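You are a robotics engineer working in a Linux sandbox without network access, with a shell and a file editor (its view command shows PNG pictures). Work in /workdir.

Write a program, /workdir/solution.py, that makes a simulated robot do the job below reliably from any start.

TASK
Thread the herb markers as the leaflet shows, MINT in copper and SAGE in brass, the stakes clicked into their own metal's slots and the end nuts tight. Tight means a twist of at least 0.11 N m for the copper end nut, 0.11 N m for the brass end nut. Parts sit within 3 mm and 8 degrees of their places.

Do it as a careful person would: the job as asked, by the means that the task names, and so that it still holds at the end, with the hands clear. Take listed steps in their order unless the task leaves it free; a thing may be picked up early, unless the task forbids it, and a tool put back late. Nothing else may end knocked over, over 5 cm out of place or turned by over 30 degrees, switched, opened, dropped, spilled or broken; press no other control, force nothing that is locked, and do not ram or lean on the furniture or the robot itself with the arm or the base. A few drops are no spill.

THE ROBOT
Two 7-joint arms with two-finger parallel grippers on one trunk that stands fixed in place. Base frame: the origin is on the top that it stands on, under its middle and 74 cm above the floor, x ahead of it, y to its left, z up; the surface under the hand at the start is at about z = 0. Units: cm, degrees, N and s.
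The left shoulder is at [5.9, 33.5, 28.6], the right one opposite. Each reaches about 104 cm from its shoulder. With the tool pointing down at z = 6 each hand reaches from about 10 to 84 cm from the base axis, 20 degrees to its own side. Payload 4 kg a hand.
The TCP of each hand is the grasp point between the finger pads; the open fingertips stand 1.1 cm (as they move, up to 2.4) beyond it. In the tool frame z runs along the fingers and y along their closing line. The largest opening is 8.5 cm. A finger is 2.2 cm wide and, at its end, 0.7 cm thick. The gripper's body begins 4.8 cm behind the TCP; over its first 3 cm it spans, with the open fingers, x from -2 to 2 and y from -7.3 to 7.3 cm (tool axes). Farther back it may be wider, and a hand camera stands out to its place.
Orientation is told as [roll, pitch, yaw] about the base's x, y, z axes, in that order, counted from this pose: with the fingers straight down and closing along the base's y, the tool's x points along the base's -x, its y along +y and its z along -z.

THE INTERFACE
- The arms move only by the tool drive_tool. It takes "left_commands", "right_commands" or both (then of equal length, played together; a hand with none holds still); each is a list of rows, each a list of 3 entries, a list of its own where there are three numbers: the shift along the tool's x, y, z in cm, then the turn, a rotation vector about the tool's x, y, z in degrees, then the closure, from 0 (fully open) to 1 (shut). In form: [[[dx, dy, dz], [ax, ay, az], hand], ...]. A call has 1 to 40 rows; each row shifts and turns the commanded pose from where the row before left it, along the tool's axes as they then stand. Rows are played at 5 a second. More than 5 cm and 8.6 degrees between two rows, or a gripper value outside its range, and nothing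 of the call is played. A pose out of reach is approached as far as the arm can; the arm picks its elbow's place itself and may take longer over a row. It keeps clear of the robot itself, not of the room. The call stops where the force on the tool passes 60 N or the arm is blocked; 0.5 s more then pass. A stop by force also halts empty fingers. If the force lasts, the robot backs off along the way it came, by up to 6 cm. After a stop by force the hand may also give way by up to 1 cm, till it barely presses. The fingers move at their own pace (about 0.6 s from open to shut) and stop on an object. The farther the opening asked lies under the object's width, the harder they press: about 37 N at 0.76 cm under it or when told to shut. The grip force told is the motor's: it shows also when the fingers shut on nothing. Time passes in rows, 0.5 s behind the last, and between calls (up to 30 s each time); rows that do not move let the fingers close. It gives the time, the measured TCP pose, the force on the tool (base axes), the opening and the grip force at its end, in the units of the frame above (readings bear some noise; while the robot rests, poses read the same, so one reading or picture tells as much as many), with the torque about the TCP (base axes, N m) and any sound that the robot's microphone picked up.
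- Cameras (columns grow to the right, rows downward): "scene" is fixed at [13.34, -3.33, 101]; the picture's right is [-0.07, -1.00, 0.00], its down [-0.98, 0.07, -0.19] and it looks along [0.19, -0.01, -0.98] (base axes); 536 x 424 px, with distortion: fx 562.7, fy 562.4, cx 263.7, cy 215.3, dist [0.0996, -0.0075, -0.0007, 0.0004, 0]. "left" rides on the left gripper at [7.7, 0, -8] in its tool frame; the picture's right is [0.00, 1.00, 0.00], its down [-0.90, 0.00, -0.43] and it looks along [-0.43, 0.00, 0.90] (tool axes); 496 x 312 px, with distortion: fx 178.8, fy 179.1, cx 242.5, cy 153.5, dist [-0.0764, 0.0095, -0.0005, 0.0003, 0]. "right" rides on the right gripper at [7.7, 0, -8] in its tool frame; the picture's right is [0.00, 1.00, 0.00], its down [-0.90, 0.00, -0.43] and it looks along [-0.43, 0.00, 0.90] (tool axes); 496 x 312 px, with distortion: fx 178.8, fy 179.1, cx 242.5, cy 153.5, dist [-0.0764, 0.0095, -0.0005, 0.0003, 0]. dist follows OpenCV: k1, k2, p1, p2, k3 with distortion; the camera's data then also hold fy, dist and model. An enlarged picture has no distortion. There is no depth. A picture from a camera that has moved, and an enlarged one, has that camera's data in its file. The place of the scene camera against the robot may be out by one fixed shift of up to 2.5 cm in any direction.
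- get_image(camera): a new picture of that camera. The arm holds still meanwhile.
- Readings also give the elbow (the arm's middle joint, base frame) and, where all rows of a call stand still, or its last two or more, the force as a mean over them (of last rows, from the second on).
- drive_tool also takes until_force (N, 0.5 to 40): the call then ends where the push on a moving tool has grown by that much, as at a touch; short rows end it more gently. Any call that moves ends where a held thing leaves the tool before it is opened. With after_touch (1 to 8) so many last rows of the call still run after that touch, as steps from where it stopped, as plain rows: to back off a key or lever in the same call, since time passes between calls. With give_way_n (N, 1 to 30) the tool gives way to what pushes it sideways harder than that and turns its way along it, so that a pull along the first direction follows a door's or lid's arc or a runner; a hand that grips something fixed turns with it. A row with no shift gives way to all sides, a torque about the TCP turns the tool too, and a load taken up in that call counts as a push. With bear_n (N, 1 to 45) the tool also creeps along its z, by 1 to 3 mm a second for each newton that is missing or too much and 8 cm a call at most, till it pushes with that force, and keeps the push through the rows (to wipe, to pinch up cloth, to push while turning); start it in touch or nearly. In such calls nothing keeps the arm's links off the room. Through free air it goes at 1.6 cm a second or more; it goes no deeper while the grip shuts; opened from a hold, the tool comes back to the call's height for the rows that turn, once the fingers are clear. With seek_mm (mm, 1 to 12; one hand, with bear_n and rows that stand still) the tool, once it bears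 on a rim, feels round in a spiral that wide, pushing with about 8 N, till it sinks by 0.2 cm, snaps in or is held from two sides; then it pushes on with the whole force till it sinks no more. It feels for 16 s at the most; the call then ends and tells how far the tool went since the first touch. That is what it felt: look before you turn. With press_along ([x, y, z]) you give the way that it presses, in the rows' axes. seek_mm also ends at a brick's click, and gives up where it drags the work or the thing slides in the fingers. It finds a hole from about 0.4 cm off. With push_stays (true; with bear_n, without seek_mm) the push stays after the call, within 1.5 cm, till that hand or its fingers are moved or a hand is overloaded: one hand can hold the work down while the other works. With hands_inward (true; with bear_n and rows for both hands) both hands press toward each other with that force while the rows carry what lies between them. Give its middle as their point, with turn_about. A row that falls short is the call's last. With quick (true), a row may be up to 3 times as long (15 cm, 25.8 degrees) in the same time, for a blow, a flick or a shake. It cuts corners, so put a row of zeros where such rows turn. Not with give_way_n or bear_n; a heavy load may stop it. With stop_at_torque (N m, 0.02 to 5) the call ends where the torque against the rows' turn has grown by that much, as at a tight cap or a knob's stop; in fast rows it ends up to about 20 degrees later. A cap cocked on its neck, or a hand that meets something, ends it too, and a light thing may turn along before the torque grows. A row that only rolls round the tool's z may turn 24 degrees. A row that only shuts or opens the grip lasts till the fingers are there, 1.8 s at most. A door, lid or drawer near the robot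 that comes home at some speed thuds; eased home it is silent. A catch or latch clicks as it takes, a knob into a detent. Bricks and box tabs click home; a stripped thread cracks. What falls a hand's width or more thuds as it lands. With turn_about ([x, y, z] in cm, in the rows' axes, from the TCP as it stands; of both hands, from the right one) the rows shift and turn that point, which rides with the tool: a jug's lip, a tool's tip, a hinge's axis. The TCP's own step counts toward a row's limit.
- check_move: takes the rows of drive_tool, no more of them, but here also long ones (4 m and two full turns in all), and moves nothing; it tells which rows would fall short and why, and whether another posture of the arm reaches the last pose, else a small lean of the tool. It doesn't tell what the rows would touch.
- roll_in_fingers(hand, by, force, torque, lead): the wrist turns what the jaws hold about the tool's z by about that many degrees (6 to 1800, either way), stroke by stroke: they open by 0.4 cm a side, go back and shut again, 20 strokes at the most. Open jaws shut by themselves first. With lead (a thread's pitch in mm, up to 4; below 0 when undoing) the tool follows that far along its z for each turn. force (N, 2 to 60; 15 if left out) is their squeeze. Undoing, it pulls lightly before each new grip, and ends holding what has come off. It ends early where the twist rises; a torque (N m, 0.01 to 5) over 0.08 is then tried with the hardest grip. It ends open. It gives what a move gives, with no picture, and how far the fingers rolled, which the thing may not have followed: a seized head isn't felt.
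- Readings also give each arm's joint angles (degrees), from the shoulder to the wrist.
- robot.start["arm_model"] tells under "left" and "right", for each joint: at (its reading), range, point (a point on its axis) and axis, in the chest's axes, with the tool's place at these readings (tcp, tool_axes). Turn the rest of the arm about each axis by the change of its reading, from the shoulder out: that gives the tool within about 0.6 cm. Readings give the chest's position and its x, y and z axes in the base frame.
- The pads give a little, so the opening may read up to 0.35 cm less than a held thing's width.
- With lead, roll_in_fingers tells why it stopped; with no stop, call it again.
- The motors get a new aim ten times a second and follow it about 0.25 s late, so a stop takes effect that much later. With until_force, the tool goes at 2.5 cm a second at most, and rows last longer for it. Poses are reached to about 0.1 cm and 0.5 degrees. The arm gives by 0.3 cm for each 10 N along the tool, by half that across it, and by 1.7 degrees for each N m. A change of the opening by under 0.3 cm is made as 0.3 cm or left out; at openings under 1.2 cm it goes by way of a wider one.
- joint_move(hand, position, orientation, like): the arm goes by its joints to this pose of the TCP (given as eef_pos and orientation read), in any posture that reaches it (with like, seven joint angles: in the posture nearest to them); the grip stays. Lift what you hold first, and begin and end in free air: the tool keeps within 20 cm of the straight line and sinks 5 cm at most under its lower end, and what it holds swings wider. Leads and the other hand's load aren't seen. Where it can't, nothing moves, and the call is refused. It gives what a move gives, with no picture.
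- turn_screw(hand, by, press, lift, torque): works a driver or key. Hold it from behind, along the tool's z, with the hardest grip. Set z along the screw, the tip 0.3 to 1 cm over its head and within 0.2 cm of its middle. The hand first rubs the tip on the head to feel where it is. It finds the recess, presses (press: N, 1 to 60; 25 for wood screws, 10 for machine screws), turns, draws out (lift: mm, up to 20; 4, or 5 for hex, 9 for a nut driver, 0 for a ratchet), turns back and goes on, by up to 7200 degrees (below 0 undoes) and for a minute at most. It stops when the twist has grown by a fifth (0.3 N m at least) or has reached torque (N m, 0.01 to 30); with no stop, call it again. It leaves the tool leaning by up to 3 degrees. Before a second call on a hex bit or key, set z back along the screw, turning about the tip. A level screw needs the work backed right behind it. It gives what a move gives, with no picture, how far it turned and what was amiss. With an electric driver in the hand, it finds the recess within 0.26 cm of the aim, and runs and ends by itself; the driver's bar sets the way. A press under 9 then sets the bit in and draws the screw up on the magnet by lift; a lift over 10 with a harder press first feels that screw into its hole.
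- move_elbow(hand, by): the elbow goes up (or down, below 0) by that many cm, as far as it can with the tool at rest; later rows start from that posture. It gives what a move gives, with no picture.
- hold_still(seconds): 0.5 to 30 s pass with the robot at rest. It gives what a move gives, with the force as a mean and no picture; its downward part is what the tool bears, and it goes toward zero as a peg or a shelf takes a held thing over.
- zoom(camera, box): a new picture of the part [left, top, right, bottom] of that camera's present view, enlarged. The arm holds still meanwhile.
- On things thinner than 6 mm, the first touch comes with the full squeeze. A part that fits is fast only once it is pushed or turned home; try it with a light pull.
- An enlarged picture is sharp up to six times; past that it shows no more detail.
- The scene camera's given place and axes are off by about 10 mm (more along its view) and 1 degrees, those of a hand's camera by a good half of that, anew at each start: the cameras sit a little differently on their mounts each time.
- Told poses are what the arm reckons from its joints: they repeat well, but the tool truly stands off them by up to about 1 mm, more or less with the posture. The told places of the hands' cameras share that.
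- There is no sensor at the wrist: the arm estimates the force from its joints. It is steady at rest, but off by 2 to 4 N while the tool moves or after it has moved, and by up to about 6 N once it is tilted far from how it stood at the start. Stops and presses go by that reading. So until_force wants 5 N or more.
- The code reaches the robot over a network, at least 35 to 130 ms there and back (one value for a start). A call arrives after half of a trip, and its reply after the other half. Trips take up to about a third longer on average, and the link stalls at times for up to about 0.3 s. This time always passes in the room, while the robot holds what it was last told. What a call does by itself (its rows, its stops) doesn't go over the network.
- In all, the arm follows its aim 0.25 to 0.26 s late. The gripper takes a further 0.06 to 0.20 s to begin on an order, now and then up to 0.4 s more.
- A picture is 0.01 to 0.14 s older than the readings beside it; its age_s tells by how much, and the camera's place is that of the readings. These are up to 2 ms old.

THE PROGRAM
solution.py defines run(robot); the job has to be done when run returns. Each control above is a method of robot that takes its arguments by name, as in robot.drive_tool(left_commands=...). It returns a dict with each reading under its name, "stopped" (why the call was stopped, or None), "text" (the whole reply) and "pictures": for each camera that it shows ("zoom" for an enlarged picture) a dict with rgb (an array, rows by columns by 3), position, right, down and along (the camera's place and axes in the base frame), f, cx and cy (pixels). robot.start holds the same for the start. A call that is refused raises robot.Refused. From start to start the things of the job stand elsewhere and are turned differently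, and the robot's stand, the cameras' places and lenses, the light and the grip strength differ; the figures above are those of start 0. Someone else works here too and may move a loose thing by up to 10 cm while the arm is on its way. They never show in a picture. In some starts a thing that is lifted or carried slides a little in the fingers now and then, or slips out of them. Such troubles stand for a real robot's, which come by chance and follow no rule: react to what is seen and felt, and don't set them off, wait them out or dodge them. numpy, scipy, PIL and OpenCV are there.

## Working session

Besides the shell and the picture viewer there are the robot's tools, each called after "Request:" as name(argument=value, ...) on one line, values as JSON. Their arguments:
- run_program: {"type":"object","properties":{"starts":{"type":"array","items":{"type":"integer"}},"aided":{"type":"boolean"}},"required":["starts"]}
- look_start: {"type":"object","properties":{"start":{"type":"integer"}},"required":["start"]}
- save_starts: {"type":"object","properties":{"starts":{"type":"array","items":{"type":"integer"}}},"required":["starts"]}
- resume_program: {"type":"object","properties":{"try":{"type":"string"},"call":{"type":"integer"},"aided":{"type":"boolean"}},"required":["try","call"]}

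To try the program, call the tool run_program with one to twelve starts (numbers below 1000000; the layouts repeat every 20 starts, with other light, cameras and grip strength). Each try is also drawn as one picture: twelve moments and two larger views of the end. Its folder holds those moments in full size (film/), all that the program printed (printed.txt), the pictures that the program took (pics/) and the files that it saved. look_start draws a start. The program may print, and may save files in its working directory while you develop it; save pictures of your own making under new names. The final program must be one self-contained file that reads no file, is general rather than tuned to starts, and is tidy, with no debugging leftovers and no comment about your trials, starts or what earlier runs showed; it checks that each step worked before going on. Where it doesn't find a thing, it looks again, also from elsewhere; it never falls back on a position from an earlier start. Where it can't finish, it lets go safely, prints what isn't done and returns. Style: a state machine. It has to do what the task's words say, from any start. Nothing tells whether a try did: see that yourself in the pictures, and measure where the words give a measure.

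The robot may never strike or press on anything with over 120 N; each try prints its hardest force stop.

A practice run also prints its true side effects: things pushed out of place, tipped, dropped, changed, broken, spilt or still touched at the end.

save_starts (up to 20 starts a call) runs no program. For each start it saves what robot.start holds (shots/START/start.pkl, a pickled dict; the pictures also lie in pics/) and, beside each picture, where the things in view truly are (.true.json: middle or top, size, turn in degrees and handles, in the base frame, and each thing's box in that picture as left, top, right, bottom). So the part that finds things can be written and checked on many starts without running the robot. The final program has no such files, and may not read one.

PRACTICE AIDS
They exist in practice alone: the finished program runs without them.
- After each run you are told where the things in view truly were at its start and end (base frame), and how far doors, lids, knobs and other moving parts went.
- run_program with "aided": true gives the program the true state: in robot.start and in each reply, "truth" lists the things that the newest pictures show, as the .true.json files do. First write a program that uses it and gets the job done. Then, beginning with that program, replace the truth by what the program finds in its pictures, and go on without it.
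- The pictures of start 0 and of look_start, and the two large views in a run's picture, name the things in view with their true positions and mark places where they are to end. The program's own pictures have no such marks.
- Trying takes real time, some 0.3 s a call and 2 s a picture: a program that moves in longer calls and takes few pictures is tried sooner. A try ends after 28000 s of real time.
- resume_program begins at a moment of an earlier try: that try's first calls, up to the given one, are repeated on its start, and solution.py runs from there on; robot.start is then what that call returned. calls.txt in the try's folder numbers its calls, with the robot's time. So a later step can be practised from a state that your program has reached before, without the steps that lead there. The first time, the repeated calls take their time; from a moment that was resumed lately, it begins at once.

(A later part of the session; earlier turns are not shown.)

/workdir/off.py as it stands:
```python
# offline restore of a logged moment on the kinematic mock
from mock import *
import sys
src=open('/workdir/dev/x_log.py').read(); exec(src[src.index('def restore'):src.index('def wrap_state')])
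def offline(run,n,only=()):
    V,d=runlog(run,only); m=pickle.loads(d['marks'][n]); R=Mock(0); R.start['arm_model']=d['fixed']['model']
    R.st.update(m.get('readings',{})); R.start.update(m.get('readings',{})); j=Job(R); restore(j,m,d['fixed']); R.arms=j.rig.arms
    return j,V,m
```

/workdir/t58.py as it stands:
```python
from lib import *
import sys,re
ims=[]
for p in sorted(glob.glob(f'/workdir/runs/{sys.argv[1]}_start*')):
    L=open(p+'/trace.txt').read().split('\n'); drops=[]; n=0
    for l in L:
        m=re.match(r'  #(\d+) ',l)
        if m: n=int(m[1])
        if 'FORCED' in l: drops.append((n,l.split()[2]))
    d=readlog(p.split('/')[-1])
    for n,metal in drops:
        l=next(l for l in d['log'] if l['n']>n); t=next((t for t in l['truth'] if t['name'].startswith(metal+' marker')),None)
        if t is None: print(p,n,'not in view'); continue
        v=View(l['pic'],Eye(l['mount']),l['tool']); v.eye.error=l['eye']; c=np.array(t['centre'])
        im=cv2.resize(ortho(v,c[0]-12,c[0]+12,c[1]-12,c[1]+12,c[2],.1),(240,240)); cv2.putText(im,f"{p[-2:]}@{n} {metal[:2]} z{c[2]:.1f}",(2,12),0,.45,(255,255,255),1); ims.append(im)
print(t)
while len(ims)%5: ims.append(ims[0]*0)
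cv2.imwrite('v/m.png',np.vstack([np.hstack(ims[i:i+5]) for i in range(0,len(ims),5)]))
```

Request:
run_program(starts=[60,61,62,63,64,65,67,68,69], aided=true)

```text
start 60: the program ran to its end; ended at 330 s after 122 calls; force stops 0; side effects: none; picture: runs/024_start60/film.png
truly, at the start (base frame, cm): threading jig middle [38.7, -6.2, 3.7], turned 1.0 degrees; round glass bead middle [48.5, -35.2, 1.4], turned 125.0 degrees; teal letter bead middle [38.1, 18.9, 1.7], turned 172.0 degrees; pink letter bead middle [31.5, 16.4, 1.7], turned 53.0 degrees; yellow letter bead middle [33.8, 6.4, 1.3], turned 43.0 degrees; red letter bead middle [28.1, 22.8, 1.7], turned 85.0 degrees; round glass bead middle [37.9, -18.7, 0.6], turned -98.0 degrees; blue letter bead middle [46.9, 6.8, 0.9], turned 118.0 degrees; green letter bead middle [32.1, 11.6, 1.7], turned -154.0 degrees; orange letter bead middle [36.8, 15.0, 1.7], turned -122.0 degrees; purple letter bead middle [34.5, 27.4, 1.7], turned 97.0 degrees; copper marker stake middle [38.0, -23.5, 2.8], turned -90.0 degrees; copper end nut middle [43.4, -18.7, 0.9], turned -30.0 degrees; brass marker stake middle [38.0, -29.0, 2.8], turned -90.0 degrees; brass end nut middle [25.4, -29.9, 0.9], turned 119.0 degrees; white letter bead middle [42.4, 15.9, 1.7], turned -87.0 degrees
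truly, at the end (base frame, cm): threading jig middle [38.7, -6.2, 3.7], turned 1.0 degrees; round glass bead middle [48.5, -35.2, 1.4], turned 125.0 degrees; teal letter bead middle [38.1, 18.9, 1.7], turned 172.0 degrees; pink letter bead middle [31.5, 16.4, 1.7], turned 53.0 degrees; yellow letter bead middle [33.8, 6.4, 1.3], turned 43.0 degrees; red letter bead middle [28.1, 22.8, 1.7], turned 85.0 degrees; round glass bead middle [37.9, -18.7, 0.6], turned -98.0 degrees; blue letter bead middle [46.9, 6.8, 0.9], turned 118.0 degrees; green letter bead middle [32.1, 11.6, 1.7], turned -154.0 degrees; orange letter bead middle [36.8, 15.0, 1.7], turned -122.0 degrees; purple letter bead middle [34.5, 27.4, 1.7], turned 97.0 degrees; copper marker stake middle [34.2, -6.3, 9.5], turned 0.0 degrees; copper end nut middle [43.4, -18.7, 0.9], turned -30.0 degrees; brass marker stake middle [43.2, -6.1, 9.5], turned 2.0 degrees; brass end nut middle [25.4, -29.9, 0.9], turned 119.0 degrees; teal t-shirt middle [43.0, -53.7, 3.2], its own corners (two of the hem, then the upper outer ends) [[43.4, -61.6, 0.1], [42.6, -54.4, 0.1], [52.8, -48.8, 0.1], [35.3, -59.2, 0.1]], the middle of its top edge [45.2, -45.3, 0.5], 20% lying open

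start 61: the program ran to its end; ended at 499 s after 178 calls; force stops 0; side effects: none; picture: runs/024_start61/film.png
truly, at the start (base frame, cm): threading jig middle [27.6, -6.2, 3.7], turned 82.0 degrees; round glass bead middle [21.2, -33.1, 1.4], turned 96.0 degrees; teal letter bead middle [22.9, 29.2, 1.7], turned 6.0 degrees; pink letter bead middle [29.2, 10.3, 1.7], turned -99.0 degrees; yellow letter bead middle [20.7, 13.2, 1.7], turned -41.0 degrees; red letter bead middle [15.1, 29.5, 0.9], turned 77.0 degrees; round glass bead middle [21.1, -18.6, 0.6], turned 133.0 degrees; blue letter bead middle [32.3, 24.9, 1.7], turned 3.0 degrees; green letter bead middle [27.4, 19.3, 1.7], turned 120.0 degrees; orange letter bead middle [18.1, 21.5, 1.7], turned -6.0 degrees; purple letter bead middle [37.3, 23.1, 1.2], turned 24.0 degrees; copper marker stake middle [28.0, -23.5, 2.8], turned -90.0 degrees; copper end nut middle [35.5, -33.6, 1.7], turned -143.0 degrees; brass marker stake middle [28.0, -29.0, 2.8], turned -90.0 degrees; brass end nut middle [25.6, -38.4, 1.7], turned -51.0 degrees; leaflet middle [52.4, 4.6, 13.3], turned -89.0 degrees
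truly, at the end (base frame, cm): threading jig middle [27.6, -6.2, 3.7], turned 82.0 degrees; round glass bead middle [21.2, -33.1, 1.4], turned 96.0 degrees; teal letter bead middle [22.9, 29.2, 1.7], turned 6.0 degrees; pink letter bead middle [29.2, 10.3, 1.7], turned -99.0 degrees; yellow letter bead middle [20.7, 13.2, 1.7], turned -41.0 degrees; red letter bead middle [15.1, 29.5, 0.9], turned 77.0 degrees; round glass bead middle [21.1, -18.6, 0.6], turned 133.0 degrees; blue letter bead middle [32.3, 24.9, 1.7], turned 3.0 degrees; green letter bead middle [27.4, 19.3, 1.7], turned 120.0 degrees; orange letter bead middle [18.1, 21.5, 1.7], turned -6.0 degrees; purple letter bead middle [37.3, 23.1, 1.2], turned 24.0 degrees; copper marker stake middle [27.0, -10.7, 9.5], turned 82.0 degrees; copper end nut middle [35.5, -33.6, 1.7], turned -143.0 degrees; brass marker stake middle [28.2, -1.7, 9.5], turned 82.0 degrees; brass end nut middle [25.6, -38.4, 1.7], turned -51.0 degrees; purple cloth middle [41.7, 43.4, 1.6], its own corners [[38.3, 54.6, 0.1], [32.9, 41.1, 1.3], [39.1, 27.6, 2.2], [52.8, 45.7, 0.1]], 37% lying open
INSERT: forced drop
HAND_OVER: forced drop

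start 62: the program ran to its end; ended at 899 s after 209 calls; force stops 0; side effects: none; picture: runs/024_start62/film.png
truly, at the start (base frame, cm): threading jig middle [23.5, -5.4, 3.7], turned -136.0 degrees; round glass bead middle [18.8, -33.2, 1.4], turned 25.0 degrees; teal letter bead middle [33.6, 20.0, 0.9], turned 70.0 degrees; pink letter bead middle [20.2, 19.5, 1.7], turned -95.0 degrees; yellow letter bead middle [28.5, 25.7, 1.7], turned -163.0 degrees; red letter bead middle [25.2, 21.1, 1.7], turned -96.0 degrees; blue letter bead middle [13.6, 10.0, 1.7], turned -137.0 degrees; green letter bead middle [24.1, 30.9, 1.2], turned -161.0 degrees; orange letter bead middle [22.0, 14.9, 1.7], turned -117.0 degrees; purple letter bead middle [11.7, 13.6, 0.9], turned -4.0 degrees; copper marker stake middle [23.0, -23.5, 2.8], turned -90.0 degrees; copper end nut middle [20.8, -38.3, 1.7], turned 6.0 degrees; brass marker stake middle [23.0, -29.0, 2.8], turned -90.0 degrees; brass end nut middle [21.1, -17.9, 0.8], turned -11.0 degrees; leaflet middle [46.8, -0.1, 13.3], turned -90.0 degrees; teal t-shirt middle [28.0, -53.7, 3.2], its own corners (two of the hem, then the upper outer ends) [[28.5, -61.6, 0.1], [27.6, -54.4, 0.1], [37.8, -48.7, 0.1], [20.3, -59.2, 0.1]], the middle of its top edge [30.2, -45.3, 0.5], 20% lying open
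truly, at the end (base frame, cm): threading jig middle [23.5, -5.4, 3.7], turned -136.0 degrees; round glass bead middle [18.8, -33.2, 1.4], turned 25.0 degrees; teal letter bead middle [33.6, 20.0, 0.9], turned 70.0 degrees; pink letter bead middle [20.2, 19.5, 1.7], turned -95.0 degrees; yellow letter bead middle [28.5, 25.7, 1.7], turned -163.0 degrees; red letter bead middle [25.2, 21.1, 1.7], turned -96.0 degrees; round glass bead middle [16.7, -39.8, 1.4], turned -180.0 degrees; blue letter bead middle [13.6, 10.0, 1.7], turned -137.0 degrees; green letter bead middle [24.1, 30.9, 1.2], turned -161.0 degrees; orange letter bead middle [22.0, 14.9, 1.7], turned -117.0 degrees; purple letter bead middle [11.7, 13.6, 0.9], turned -4.0 degrees; copper marker stake middle [35.8, -4.3, 0.8], turned 175.0 degrees; copper end nut middle [20.8, -38.3, 1.7], turned 6.0 degrees; brass marker stake middle [23.0, -29.0, 2.8], turned -90.0 degrees; brass end nut middle [21.1, -17.9, 0.8], turned -11.0 degrees; purple cloth middle [36.7, 43.4, 1.6], its own corners [[33.3, 54.6, 0.1], [27.9, 41.1, 1.3], [34.1, 27.6, 2.2], [47.8, 45.7, 0.1]], 37% lying open
HAND_OVER: forced drop
INSERT: forced drop
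PICK_STAKE: the left arm finds no pose for its next move
PICK_STAKE: the left arm finds no pose for its next move
PICK_STAKE: the left arm finds no pose for its next move
PICK_STAKE: the left arm finds no pose for its next move
PICK_STAKE: the left arm finds no pose for its next move
PICK_STAKE: the left arm finds no pose for its next move
PICK_STAKE: the left arm finds no pose for its next move
PICK_STAKE: the left arm finds no pose for its next move
PICK_STAKE: the left arm finds no pose for its next move
PICK_STAKE: the left arm finds no pose for its next move
PICK_STAKE: the left arm finds no pose for its next move
PICK_STAKE: the left arm finds no pose for its next move
Not done: copper stake in its slot
Not done: brass stake in its slot

start 63: the program ran to its end; ended at 547 s after 192 calls; force stops 0; side effects: none; picture: runs/024_start63/film.png
truly, at the start (base frame, cm): threading jig middle [30.3, 0.3, 3.7], turned 54.0 degrees; round glass bead middle [42.3, -36.3, 0.6], turned 81.0 degrees; teal letter bead middle [39.4, 25.6, 1.7], turned -124.0 degrees; pink letter bead middle [20.9, 28.4, 0.9], turned -100.0 degrees; yellow letter bead middle [33.9, 30.0, 1.7], turned -174.0 degrees; red letter bead middle [25.4, 19.5, 1.7], turned -17.0 degrees; round glass bead middle [26.0, -36.4, 0.6], turned -95.0 degrees; blue letter bead middle [26.5, 15.2, 1.7], turned 167.0 degrees; green letter bead middle [35.1, 36.7, 0.9], turned 177.0 degrees; orange letter bead middle [25.3, 36.1, 0.9], turned 155.0 degrees; purple letter bead middle [32.5, 21.2, 1.7], turned -51.0 degrees; copper marker stake middle [33.0, -18.5, 2.8], turned -90.0 degrees; copper end nut middle [24.0, -29.9, 1.7], turned -153.0 degrees; brass marker stake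 middle [33.0, -24.0, 2.8], turned -90.0 degrees; brass end nut middle [24.3, -13.6, 0.9], turned -146.0 degrees; green bead board middle [32.9, -25.0, 1.3], turned -90.0 degrees
truly, at the end (base frame, cm): threading jig middle [30.3, 0.3, 3.7], turned 54.0 degrees; round glass bead middle [42.3, -36.3, 0.6], turned 81.0 degrees; teal letter bead middle [39.4, 25.6, 1.7], turned -124.0 degrees; pink letter bead middle [20.9, 28.4, 0.9], turned -100.0 degrees; yellow letter bead middle [33.9, 30.0, 1.7], turned -174.0 degrees; red letter bead middle [25.4, 19.5, 1.7], turned -17.0 degrees; round glass bead middle [26.0, -36.4, 0.6], turned -95.0 degrees; blue letter bead middle [26.5, 15.2, 1.7], turned 167.0 degrees; green letter bead middle [35.1, 36.7, 0.9], turned 177.0 degrees; orange letter bead middle [25.3, 36.1, 0.9], turned 155.0 degrees; purple letter bead middle [32.5, 21.2, 1.7], turned -51.0 degrees; copper marker stake middle [27.6, -3.3, 9.5], turned 54.0 degrees; copper end nut middle [24.0, -29.9, 1.7], turned -153.0 degrees; brass marker stake middle [32.9, 3.9, 9.5], turned 54.0 degrees; brass end nut middle [24.3, -13.6, 0.9], turned -146.0 degrees; teal t-shirt middle [38.0, -48.7, 3.2], its own corners (two of the hem, then the upper outer ends) [[38.4, -56.6, 0.1], [37.6, -49.4, 0.1], [47.8, -43.8, 0.1], [30.3, -54.2, 0.1]], the middle of its top edge [40.2, -40.3, 0.5], 20% lying open
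HAND_OVER: forced drop
HAND_OVER: forced drop
INSERT: forced drop

start 64: the program ran to its end; ended at 1045 s after 286 calls; force stops 0; side effects: marker stake1 was dropped, not set down; marker stake2 was dropped, not set down; picture: runs/024_start64/film.png
truly, at the start (base frame, cm): threading jig middle [29.8, -10.8, 3.7], turned 164.0 degrees; round glass bead middle [16.1, -23.7, 0.6], turned 12.0 degrees; teal letter bead middle [37.1, 6.6, 0.9], turned -100.0 degrees; pink letter bead middle [26.9, 10.7, 1.7], turned -98.0 degrees; yellow letter bead middle [37.4, 17.9, 0.9], turned 31.0 degrees; red letter bead middle [26.9, 16.4, 1.7], turned -109.0 degrees; round glass bead middle [23.8, -34.5, 1.4], turned -112.0 degrees; blue letter bead middle [21.2, 10.5, 1.7], turned -6.0 degrees; green letter bead middle [20.1, 27.3, 1.7], turned -26.0 degrees; orange letter bead middle [16.9, 11.1, 1.3], turned 49.0 degrees; purple letter bead middle [17.2, 19.2, 1.4], turned -139.0 degrees; copper marker stake middle [28.3, -25.2, 2.8], turned -90.0 degrees; copper end nut middle [34.3, -41.2, 1.7], turned -32.0 degrees; brass marker stake middle [28.3, -30.7, 2.8], turned -90.0 degrees; brass end nut middle [43.0, -34.7, 0.8], turned -145.0 degrees; leaflet middle [52.0, -6.1, 13.3], turned -91.0 degrees
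truly, at the end (base frame, cm): threading jig middle [29.8, -10.7, 3.7], turned 164.0 degrees; round glass bead middle [16.1, -23.7, 0.6], turned 12.0 degrees; teal letter bead middle [37.1, 6.6, 0.9], turned -100.0 degrees; pink letter bead middle [26.9, 10.7, 1.7], turned -98.0 degrees; yellow letter bead middle [37.4, 17.9, 0.9], turned 31.0 degrees; red letter bead middle [26.9, 16.4, 1.7], turned -109.0 degrees; round glass bead middle [23.8, -34.5, 1.4], turned -112.0 degrees; blue letter bead middle [21.2, 10.5, 1.7], turned -6.0 degrees; green letter bead middle [20.1, 27.3, 1.7], turned -26.0 degrees; orange letter bead middle [16.9, 11.1, 1.3], turned 49.0 degrees; purple letter bead middle [17.2, 19.2, 1.4], turned -139.0 degrees; copper marker stake middle [34.1, -12.0, 9.5], turned 164.0 degrees; copper end nut middle [34.3, -41.2, 1.7], turned -32.0 degrees; brass marker stake middle [25.4, -9.5, 9.5], turned 165.0 degrees; brass end nut middle [43.0, -34.7, 0.8], turned -145.0 degrees; purple cloth middle [41.8, 43.3, 1.6], its own corners [[38.3, 54.5, 0.1], [32.9, 41.1, 1.3], [39.1, 27.6, 2.2], [52.8, 45.7, 0.1]], 37% lying open
INSERT: forced drop
HAND_OVER: forced drop
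PICK_STAKE: the left arm finds no pose for its next move
PICK_STAKE: the left arm finds no pose for its next move
PICK_STAKE: the left arm finds no pose for its next move
PICK_STAKE: the left arm finds no pose for its next move
PICK_STAKE: the left arm finds no pose for its next move
PICK_STAKE: the left arm finds no pose for its next move
PICK_STAKE: the left arm finds no pose for its next move
INSERT: forced drop

start 65: the program ran to its end; ended at 469 s after 172 calls; force stops 0; side effects: none; picture: runs/024_start65/film.png
truly, at the start (base frame, cm): threading jig middle [25.1, -1.9, 3.7], turned -52.0 degrees; teal letter bead middle [28.6, 32.6, 1.7], turned 36.0 degrees; pink letter bead middle [23.7, 34.0, 1.7], turned 62.0 degrees; yellow letter bead middle [24.4, 14.7, 1.7], turned -157.0 degrees; red letter bead middle [38.1, 16.5, 0.9], turned -71.0 degrees; round glass bead middle [15.6, -15.9, 0.9], turned 90.0 degrees; blue letter bead middle [17.5, 11.2, 0.9], turned -144.0 degrees; green letter bead middle [16.4, 19.5, 0.9], turned -62.0 degrees; orange letter bead middle [20.9, 23.7, 1.7], turned 125.0 degrees; purple letter bead middle [19.4, 14.9, 1.7], turned -108.0 degrees; copper marker stake middle [28.0, -18.5, 2.8], turned -90.0 degrees; copper end nut middle [29.2, -36.6, 0.8], turned -177.0 degrees; brass marker stake middle [28.0, -24.0, 2.8], turned -90.0 degrees; brass end nut middle [22.0, -33.4, 1.7], turned 75.0 degrees; leaflet middle [51.9, 1.6, 13.3], turned -91.0 degrees; grey letter bead middle [32.4, 15.7, 1.7], turned -80.0 degrees
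truly, at the end (base frame, cm): threading jig middle [25.1, -1.9, 3.7], turned -52.0 degrees; round glass bead middle [18.4, -27.7, 1.4], turned -69.0 degrees; teal letter bead middle [28.6, 32.6, 1.7], turned 36.0 degrees; pink letter bead middle [23.7, 34.0, 1.7], turned 62.0 degrees; yellow letter bead middle [24.4, 14.7, 1.7], turned -157.0 degrees; red letter bead middle [38.1, 16.5, 0.9], turned -71.0 degrees; round glass bead middle [15.6, -15.9, 0.9], turned 90.0 degrees; blue letter bead middle [17.5, 11.2, 0.9], turned -144.0 degrees; green letter bead middle [16.4, 19.5, 0.9], turned -62.0 degrees; orange letter bead middle [20.9, 23.7, 1.7], turned 125.0 degrees; purple letter bead middle [19.4, 14.9, 1.7], turned -108.0 degrees; copper marker stake middle [22.4, 1.7, 9.5], turned 131.0 degrees; copper end nut middle [29.2, -36.6, 0.8], turned -177.0 degrees; brass marker stake middle [27.9, -5.4, 9.5], turned -52.0 degrees; brass end nut middle [22.0, -33.4, 1.7], turned 75.0 degrees; teal t-shirt middle [33.0, -48.7, 3.2], its own corners (two of the hem, then the upper outer ends) [[33.5, -56.6, 0.1], [32.6, -49.4, 0.1], [42.8, -43.7, 0.1], [25.3, -54.2, 0.1]], the middle of its top edge [35.2, -40.3, 0.5], 20% lying open
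INSERT: forced drop
HAND_OVER: forced drop

start 67: the program ran to its end; ended at 706 s after 258 calls; force stops 0; side effects: none; picture: runs/024_start67/film.png
truly, at the start (base frame, cm): threading jig middle [39.2, 0.6, 3.7], turned -156.0 degrees; round glass bead middle [43.8, -13.9, 0.6], turned 57.0 degrees; teal letter bead middle [45.7, 24.3, 1.7], turned -138.0 degrees; pink letter bead middle [26.6, 21.3, 0.9], turned 84.0 degrees; yellow letter bead middle [31.7, 15.8, 1.7], turned -78.0 degrees; red letter bead middle [27.6, 13.3, 1.4], turned -122.0 degrees; round glass bead middle [35.4, -15.0, 0.9], turned 177.0 degrees; blue letter bead middle [39.3, 9.8, 0.9], turned 13.0 degrees; green letter bead middle [38.7, 29.6, 1.7], turned -166.0 degrees; orange letter bead middle [34.5, 22.6, 1.7], turned 17.0 degrees; purple letter bead middle [34.6, 32.9, 1.7], turned 88.0 degrees; copper marker stake middle [38.6, -19.4, 2.8], turned -90.0 degrees; copper end nut middle [26.1, -18.4, 0.9], turned -3.0 degrees; brass marker stake middle [38.6, -24.9, 2.8], turned -90.0 degrees; brass end nut middle [42.5, -28.9, 1.7], turned 168.0 degrees; white letter bead middle [43.1, 20.2, 1.7], turned -88.0 degrees
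truly, at the end (base frame, cm): threading jig middle [39.2, 0.6, 3.7], turned -156.0 degrees; round glass bead middle [43.8, -13.9, 0.6], turned 57.0 degrees; teal letter bead middle [45.7, 24.3, 1.7], turned -138.0 degrees; pink letter bead middle [26.6, 21.3, 0.9], turned 84.0 degrees; yellow letter bead middle [31.7, 15.8, 1.7], turned -78.0 degrees; red letter bead middle [27.6, 13.3, 1.4], turned -122.0 degrees; round glass bead middle [35.4, -15.0, 0.9], turned 177.0 degrees; blue letter bead middle [39.3, 9.8, 0.9], turned 13.0 degrees; green letter bead middle [38.7, 29.6, 1.7], turned -166.0 degrees; orange letter bead middle [34.5, 22.6, 1.7], turned 17.0 degrees; purple letter bead middle [34.6, 32.9, 1.7], turned 88.0 degrees; copper marker stake middle [43.4, 2.4, 9.5], turned -156.0 degrees; copper end nut middle [26.0, -18.5, 0.9], turned -3.0 degrees; brass marker stake middle [35.1, -1.2, 9.5], turned 24.0 degrees; brass end nut middle [42.5, -28.9, 1.7], turned 168.0 degrees; teal t-shirt middle [43.0, -48.7, 3.2], its own corners (two of the hem, then the upper outer ends) [[43.4, -56.6, 0.1], [42.6, -49.4, 0.1], [52.8, -43.8, 0.1], [35.3, -54.2, 0.1]], the middle of its top edge [45.2, -40.3, 0.5], 20% lying open
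HAND_OVER: forced drop
PICK_STAKE: the fingers did not close on it
SET_DOWN: forced drop
INSERT: the blade did not find the slot
INSERT: the blade did not find the slot
INSERT: forced drop

start 68: the program ran to its end; ended at 324 s after 120 calls; force stops 0; side effects: none; picture: runs/024_start68/film.png
truly, at the start (base frame, cm): threading jig middle [29.5, 7.5, 3.7], turned -14.0 degrees; round glass bead middle [17.1, -22.2, 1.4], turned 39.0 degrees; teal letter bead middle [16.4, 40.2, 0.9], turned -98.0 degrees; pink letter bead middle [19.6, 19.0, 1.7], turned -9.0 degrees; yellow letter bead middle [24.2, 24.8, 1.7], turned -53.0 degrees; red letter bead middle [28.1, 20.3, 1.7], turned -84.0 degrees; round glass bead middle [37.2, -9.3, 0.9], turned -177.0 degrees; blue letter bead middle [15.3, 26.5, 0.9], turned -113.0 degrees; green letter bead middle [26.5, 36.1, 1.7], turned 69.0 degrees; orange letter bead middle [36.5, 16.5, 0.9], turned -164.0 degrees; purple letter bead middle [23.0, 37.3, 1.7], turned -162.0 degrees; copper marker stake middle [28.0, -13.5, 2.8], turned -90.0 degrees; copper end nut middle [26.6, -31.1, 0.9], turned -137.0 degrees; brass marker stake middle [28.0, -19.0, 2.8], turned -90.0 degrees; brass end nut middle [39.8, -15.3, 0.9], turned -104.0 degrees; leaflet middle [52.7, 11.4, 13.3], turned -89.0 degrees
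truly, at the end (base frame, cm): threading jig middle [29.5, 7.5, 3.7], turned -14.0 degrees; round glass bead middle [17.1, -22.2, 1.4], turned 39.0 degrees; teal letter bead middle [16.4, 40.2, 0.9], turned -98.0 degrees; pink letter bead middle [19.6, 19.0, 1.7], turned -9.0 degrees; yellow letter bead middle [24.2, 24.8, 1.7], turned -53.0 degrees; red letter bead middle [28.1, 20.3, 1.7], turned -84.0 degrees; round glass bead middle [37.2, -9.3, 0.9], turned -177.0 degrees; blue letter bead middle [15.3, 26.5, 0.9], turned -113.0 degrees; green letter bead middle [26.5, 36.1, 1.7], turned 69.0 degrees; orange letter bead middle [36.5, 16.5, 0.9], turned -164.0 degrees; purple letter bead middle [23.0, 37.3, 1.7], turned -162.0 degrees; copper marker stake middle [25.1, 8.6, 9.5], turned -14.0 degrees; copper end nut middle [26.6, -31.1, 0.9], turned -137.0 degrees; brass marker stake middle [33.8, 6.4, 9.5], turned -14.0 degrees; brass end nut middle [39.8, -15.3, 0.9], turned -104.0 degrees; teal t-shirt middle [33.0, -43.7, 3.2], its own corners (two of the hem, then the upper outer ends) [[33.5, -51.6, 0.1], [32.6, -44.4, 0.1], [42.8, -38.7, 0.1], [25.3, -49.2, 0.1]], the middle of its top edge [35.2, -35.3, 0.5], 20% lying open

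start 69: the program ran to its end; ended at 659 s after 225 calls; force stops 0; side effects: marker stake2 was dropped, not set down; marker stake1 was dropped, not set down; picture: runs/024_start69/film.png
truly, at the start (base frame, cm): threading jig middle [28.9, -2.1, 3.7], turned -19.0 degrees; round glass bead middle [17.3, -19.3, 1.0], turned -178.0 degrees; teal letter bead middle [16.5, 28.6, 1.2], turned 126.0 degrees; pink letter bead middle [23.3, 28.4, 1.7], turned -91.0 degrees; yellow letter bead middle [18.3, 16.1, 1.7], turned 53.0 degrees; red letter bead middle [16.7, 20.0, 1.2], turned 0.0 degrees; round glass bead middle [39.3, -41.2, 0.6], turned 166.0 degrees; blue letter bead middle [27.8, 12.6, 1.7], turned 16.0 degrees; green letter bead middle [28.3, 16.3, 1.7], turned 26.0 degrees; orange letter bead middle [23.8, 22.7, 1.7], turned 26.0 degrees; purple letter bead middle [22.2, 17.1, 1.7], turned -37.0 degrees; copper marker stake middle [28.0, -23.5, 2.8], turned -90.0 degrees; copper end nut middle [28.4, -37.9, 1.7], turned 14.0 degrees; brass marker stake middle [28.0, -29.0, 2.8], turned -90.0 degrees; brass end nut middle [23.0, -33.1, 1.7], turned 116.0 degrees; grey letter bead middle [32.4, 10.7, 1.7], turned -80.0 degrees
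truly, at the end (base frame, cm): threading jig middle [28.9, -2.1, 3.7], turned -19.0 degrees; round glass bead middle [17.3, -19.3, 1.0], turned -178.0 degrees; teal letter bead middle [16.5, 28.6, 1.2], turned 126.0 degrees; pink letter bead middle [23.3, 28.4, 1.7], turned -91.0 degrees; yellow letter bead middle [18.3, 16.1, 1.7], turned 53.0 degrees; red letter bead middle [16.7, 20.0, 1.2], turned 0.0 degrees; round glass bead middle [39.3, -41.2, 0.6], turned 166.0 degrees; blue letter bead middle [27.8, 12.6, 1.7], turned 16.0 degrees; green letter bead middle [28.3, 16.3, 1.7], turned 26.0 degrees; orange letter bead middle [23.8, 22.7, 1.7], turned 26.0 degrees; purple letter bead middle [22.2, 17.1, 1.7], turned -37.0 degrees; copper marker stake middle [24.6, -0.7, 9.5], turned -15.0 degrees; copper end nut middle [28.4, -37.9, 1.7], turned 14.0 degrees; brass marker stake middle [33.1, -3.6, 9.5], turned -19.0 degrees; brass end nut middle [23.0, -33.1, 1.7], turned 116.0 degrees; purple cloth middle [41.8, 43.3, 1.6], its own corners [[38.3, 54.5, 0.1], [32.9, 41.1, 1.3], [39.1, 27.6, 2.2], [52.8, 45.7, 0.1]], 37% lying open
HAND_OVER: forced drop
INSERT: forced drop
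HAND_OVER: forced drop
INSERT: forced drop
```

```bash
cd /workdir && python3 t59.py 024; python3 t58.py 024 >/dev/null; grep -h "offered_stake\|hanging_stake\|SETBACK\|FORCED" runs/024_start67/trace.txt | cut -c1-150; grep -h "offered_stake" runs/024_start6[134589]/trace.txt | cut -c1-110
```

```text
024_start60 
024_start61 
  drop@63 Y [73 e0.2,-0.2 t3 s18] [117 e0.0,0.0 t1 s3] 
  drop@125 Y [134 e0.1,0.1 t-0 s10]
024_start62 
  drop@52 Y [61 e0.1,0.1 t1 s21] 
  drop@85 Y [95 e0.1,0.1 t0 s10] X Y [105 e0.1,0.1 t-0 s7] X Y [115 e0.1,0.1 t-0 s6] X Y [125 e0.1,0.2 t-0 s7] X Y [135 e0.1,0.1 t0 s13] X Y [145 e0.0,0.1 t-0 s9] X Y [155 e0.1,0.1 t0 s5] X Y [165 e0.1,0.1 t-0 s9] X Y [175 e0.1,0.1 t-0 s5] X Y [185 e0.1,0.1 t-0 s8] X Y [195 e0.1,0.1 t-0 s8] X Y [205 e0.1,0.1 t-0 s9] X
024_start63 
  drop@49 Y [58 e0.1,-0.1 t-1 s3] [102 e0.0,0.0 t0 s1] 
  drop@111 Y [120 e0.1,-0.2 t2 s13] 
  drop@142 Y [152 e0.1,0.1 t1 s51]
024_start64 
  drop@63 Y [73 e0.0,0.2 t-1 s60] [120 e0.0,-0.1 t-0 s2] 
  drop@129 Y [138 e0.1,-0.1 t2 s91] X n Y [148 e0.1,-0.0 t1 s92] X n Y [158 e0.0,-0.2 t1 s91] X n n Y [170 e0.1,-0.1 t0 s91] X n Y [180 e0.0,-0.1 t0 s88] X n n Y [192 e0.0,-0.2 t2 s91] X Y [200 e0.0,-0.2 t2 s91] X n Y [210 e0.1,0.0 t1 s91] 
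  drop@233 Y [244 e0.0,-0.0 t-0 s78]
024_start65 
  drop@62 Y [72 e0.1,0.1 t0 s16] [115 e0.0,0.1 t0 s0] 
  drop@123 Y [132 e0.0,0.0 t1 s6]
024_start67 
  drop@49 Y [58 e0.1,-0.1 t1 s14] X Y [72 e0.0,-0.0 t0 s14] 
  drop@80 Y [89 e0.1,-0.0 t1 s18] X X [142 e0.0,0.1 t0 s70] [184 e0.0,0.0 t-0 s1] 
  drop@205 Y [215 e0.0,0.0 t0 s100]
024_start68 
024_start69 
  drop@49 Y [58 e0.0,-0.1 t1 s57] 
  drop@80 n Y [94 e0.1,-0.1 t1 s76] [134 e0.1,-0.0 t-0 s2] 
  drop@142 Y [151 e0.1,-0.0 t1 s75] 
  drop@174 Y [184 e0.1,0.0 t-0 s14]
  FORCED DROP copper stake in its slot at [ 33.51 -21.09  10.03] z[ 0.87 -0.49 -0.11] head 61.3
  SETBACK forced drop
  SETBACK the fingers did not close on it
  FORCED DROP copper stake in its slot at [ 30.65 -19.91   9.02] z[ 0.71 -0.67  0.21] head 47.0
  SETBACK forced drop
    offered_stake: share 0.64 change [ 0.06  0.05 -0.05 -0.8  -0.01 -8.43] foot moved [-0.05 -0.03 -0.06]
    hanging_stake: share 0.51 change [-0.01  0.01 -0.07  0.11  0.07 -3.83] foot moved [ 0.04 -0.05 -0.04]
    hanging_stake: share 0.60 change [-0.06  0.01 -0.1   0.02  0.63 -7.03] foot moved [ 0.13  0.04 -0.1 ]
    hanging_stake: share 0.63 change [ 0.03 -0.    0.04 -0.03 -0.31  0.14] foot moved [-0.06 -0.02  0.04]
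  SETBACK the blade did not find the slot
    hanging_stake: share 0.52 change [-0.12 -0.01 -0.01 -0.14  1.21  0.81] foot moved [ 0.22  0.13 -0.01]
    hanging_stake: share 0.50 change [ 0.02  0.    0.04  0.   -0.25  0.58] foot moved [-0.05 -0.02  0.04]
    hanging_stake: share 0.61 change [ 0.12  0.    0.25  0.07 -1.25  1.25] foot moved [-0.23 -0.12  0.25]
  SETBACK the blade did not find the slot
    offered_stake: share 0.47 change [-0.07 -0.01  0.02 -0.31  0.22  1.29] foot moved [ 0.   -0.09 -0.07]
    hanging_stake: share 0.79 change [ 0.06  0.02  0.03  0.17 -0.61  2.37] foot moved [0.   0.06 0.12]
    hanging_stake: share 0.79 change [-0.    0.01  0.01 -0.01  0.02  0.45] foot moved [ 0.01 -0.    0.01]
    hanging_stake: share 0.77 change [-0.02  0.01  0.03 -0.02  0.19  0.19] foot moved [0.04 0.01 0.03]
    offered_stake: share 0.68 change [ 0.03  0.06 -0.03  0.23  0.27 -1.17] foot moved [ 0.04 -0.07  0.02]
    hanging_stake: share 0.73 change [-0.03  0.    0.02  0.03  0.25 -0.66] foot moved [0.05 0.03 0.02]
  FORCED DROP brass stake in its slot at [ 32.02 -10.63  21.08] z[-0.25  0.37  0.9 ] head -152.9
  SETBACK forced drop
    offered_stake: share 0.50 change [-0.01  0.02 -0.04  0.25 -0.3  -1.85] foot moved [ 0.05 -0.03 -0.03]
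    hanging_stake: share 0.75 change [-0.02 -0.01  0.02 -0.09  0.21 -1.23] foot moved [-0.03  0.04 -0.01]
    hanging_stake: share 0.77 change [-0.01  0.01  0.03  0.1   0.14  2.08] foot moved [ 0.03 -0.    0.03]
    hanging_stake: share 0.76 change [-0.    0.01  0.01  0.06  0.02 -0.92] foot moved [ 0.01 -0.01  0.01]
    offered_stake: share 0.58 change [-0.02  0.01 -0.01 -0.37  0.07  3.28] foot moved [ 0.03  0.02 -0.02]
    offered_stake: share 0.53 change [ 0.01  0.12  0.05 -3.22  1.07 -7.46] foot moved [ 0.07  0.2  -0.15]
    offered_stake: share 0.47 change [-0.05 -0.09  0.09  0.26 -0.41 -2.12] foot moved [-0.    0.1   0.04]
    offered_stake: share 0.54 change [ 0.01 -0.01 -0.04  0.38  0.3   0.83] foot moved [ 0.03 -0.05 -0.01]
    offered_stake: share 0.62 change [ 0.    0.05  0.3  -2.47 -0.33  3.51] foot moved [-0.17  0.31  0.12]
    offered_stake: share 0.55 change [-0.06 -0.05  0.    0.12  0.08 -2.32] foot moved [ 0.01  0.05 -0.06]
    offered_stake: share 0.53 change [-0.03  0.09 -0.05 -0.14  0.13  3.89] foot moved [ 0.04 -0.09 -0.  ]
    offered_stake: share 0.62 change [-0.03 -0.03 -0.04  0.07 -0.1  -0.3 ] foot moved [-0.01 -0.   -0.04]
    offered_stake: share 0.45 change [ 0.03  0.01 -0.01  0.2  -0.61 -2.94] foot moved [ 0.06 -0.06  0.04]
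    offered_stake: share 0.61 change [ 0.04  0.    0.06  0.38 -0.38 -5.96] foot moved [-0.02  0.01  0.1 ]
    offered_stake: share 0.60 change [-0.    0.13 -0.14 -0.28  0.62  4.54] foot moved [ 0.06 -0.16 -0.06]
    offered_stake: share 0.59 change [ 0.01 -0.06  0.09 -0.16  0.08 -5.63] foot moved [0.02 0.11 0.03]
    offered_stake: share 0.54 change [-0.01 -0.01 -0.   -0.86  0.23  9.22] foot moved [-0.    0.09 -0.06]
    offered_stake: share 0.65 change [ 0.   -0.11 -0.05 -0.13  0.08  1.07] foot moved [-0.03  0.07 -0.11]
    offered_stake: share 0.57 change [ 0.02 -0.07  0.   -0.12 -0.2   2.75] foot moved [-0.04  0.07 -0.05]
    offered_stake: share 0.59 change [  0.04   0.06   0.13  -0.67   0.56 -15.89] foot moved [-0.03  0.09  0.09
    offered_stake: share 0.41 change [ 0.24  0.06 -0.43 -0.42  2.4  -3.14] foot moved [ 0.13 -0.2  -0.36]
    offered_stake: share 0.46 change [ 0.02  0.    0.03 -0.44 -0.03 -2.85] foot moved [-0.05 -0.01  0.04]
    offered_stake: share 0.50 change [-0.   -0.03  0.15  0.28  0.    3.74] foot moved [0.   0.09 0.12]
```

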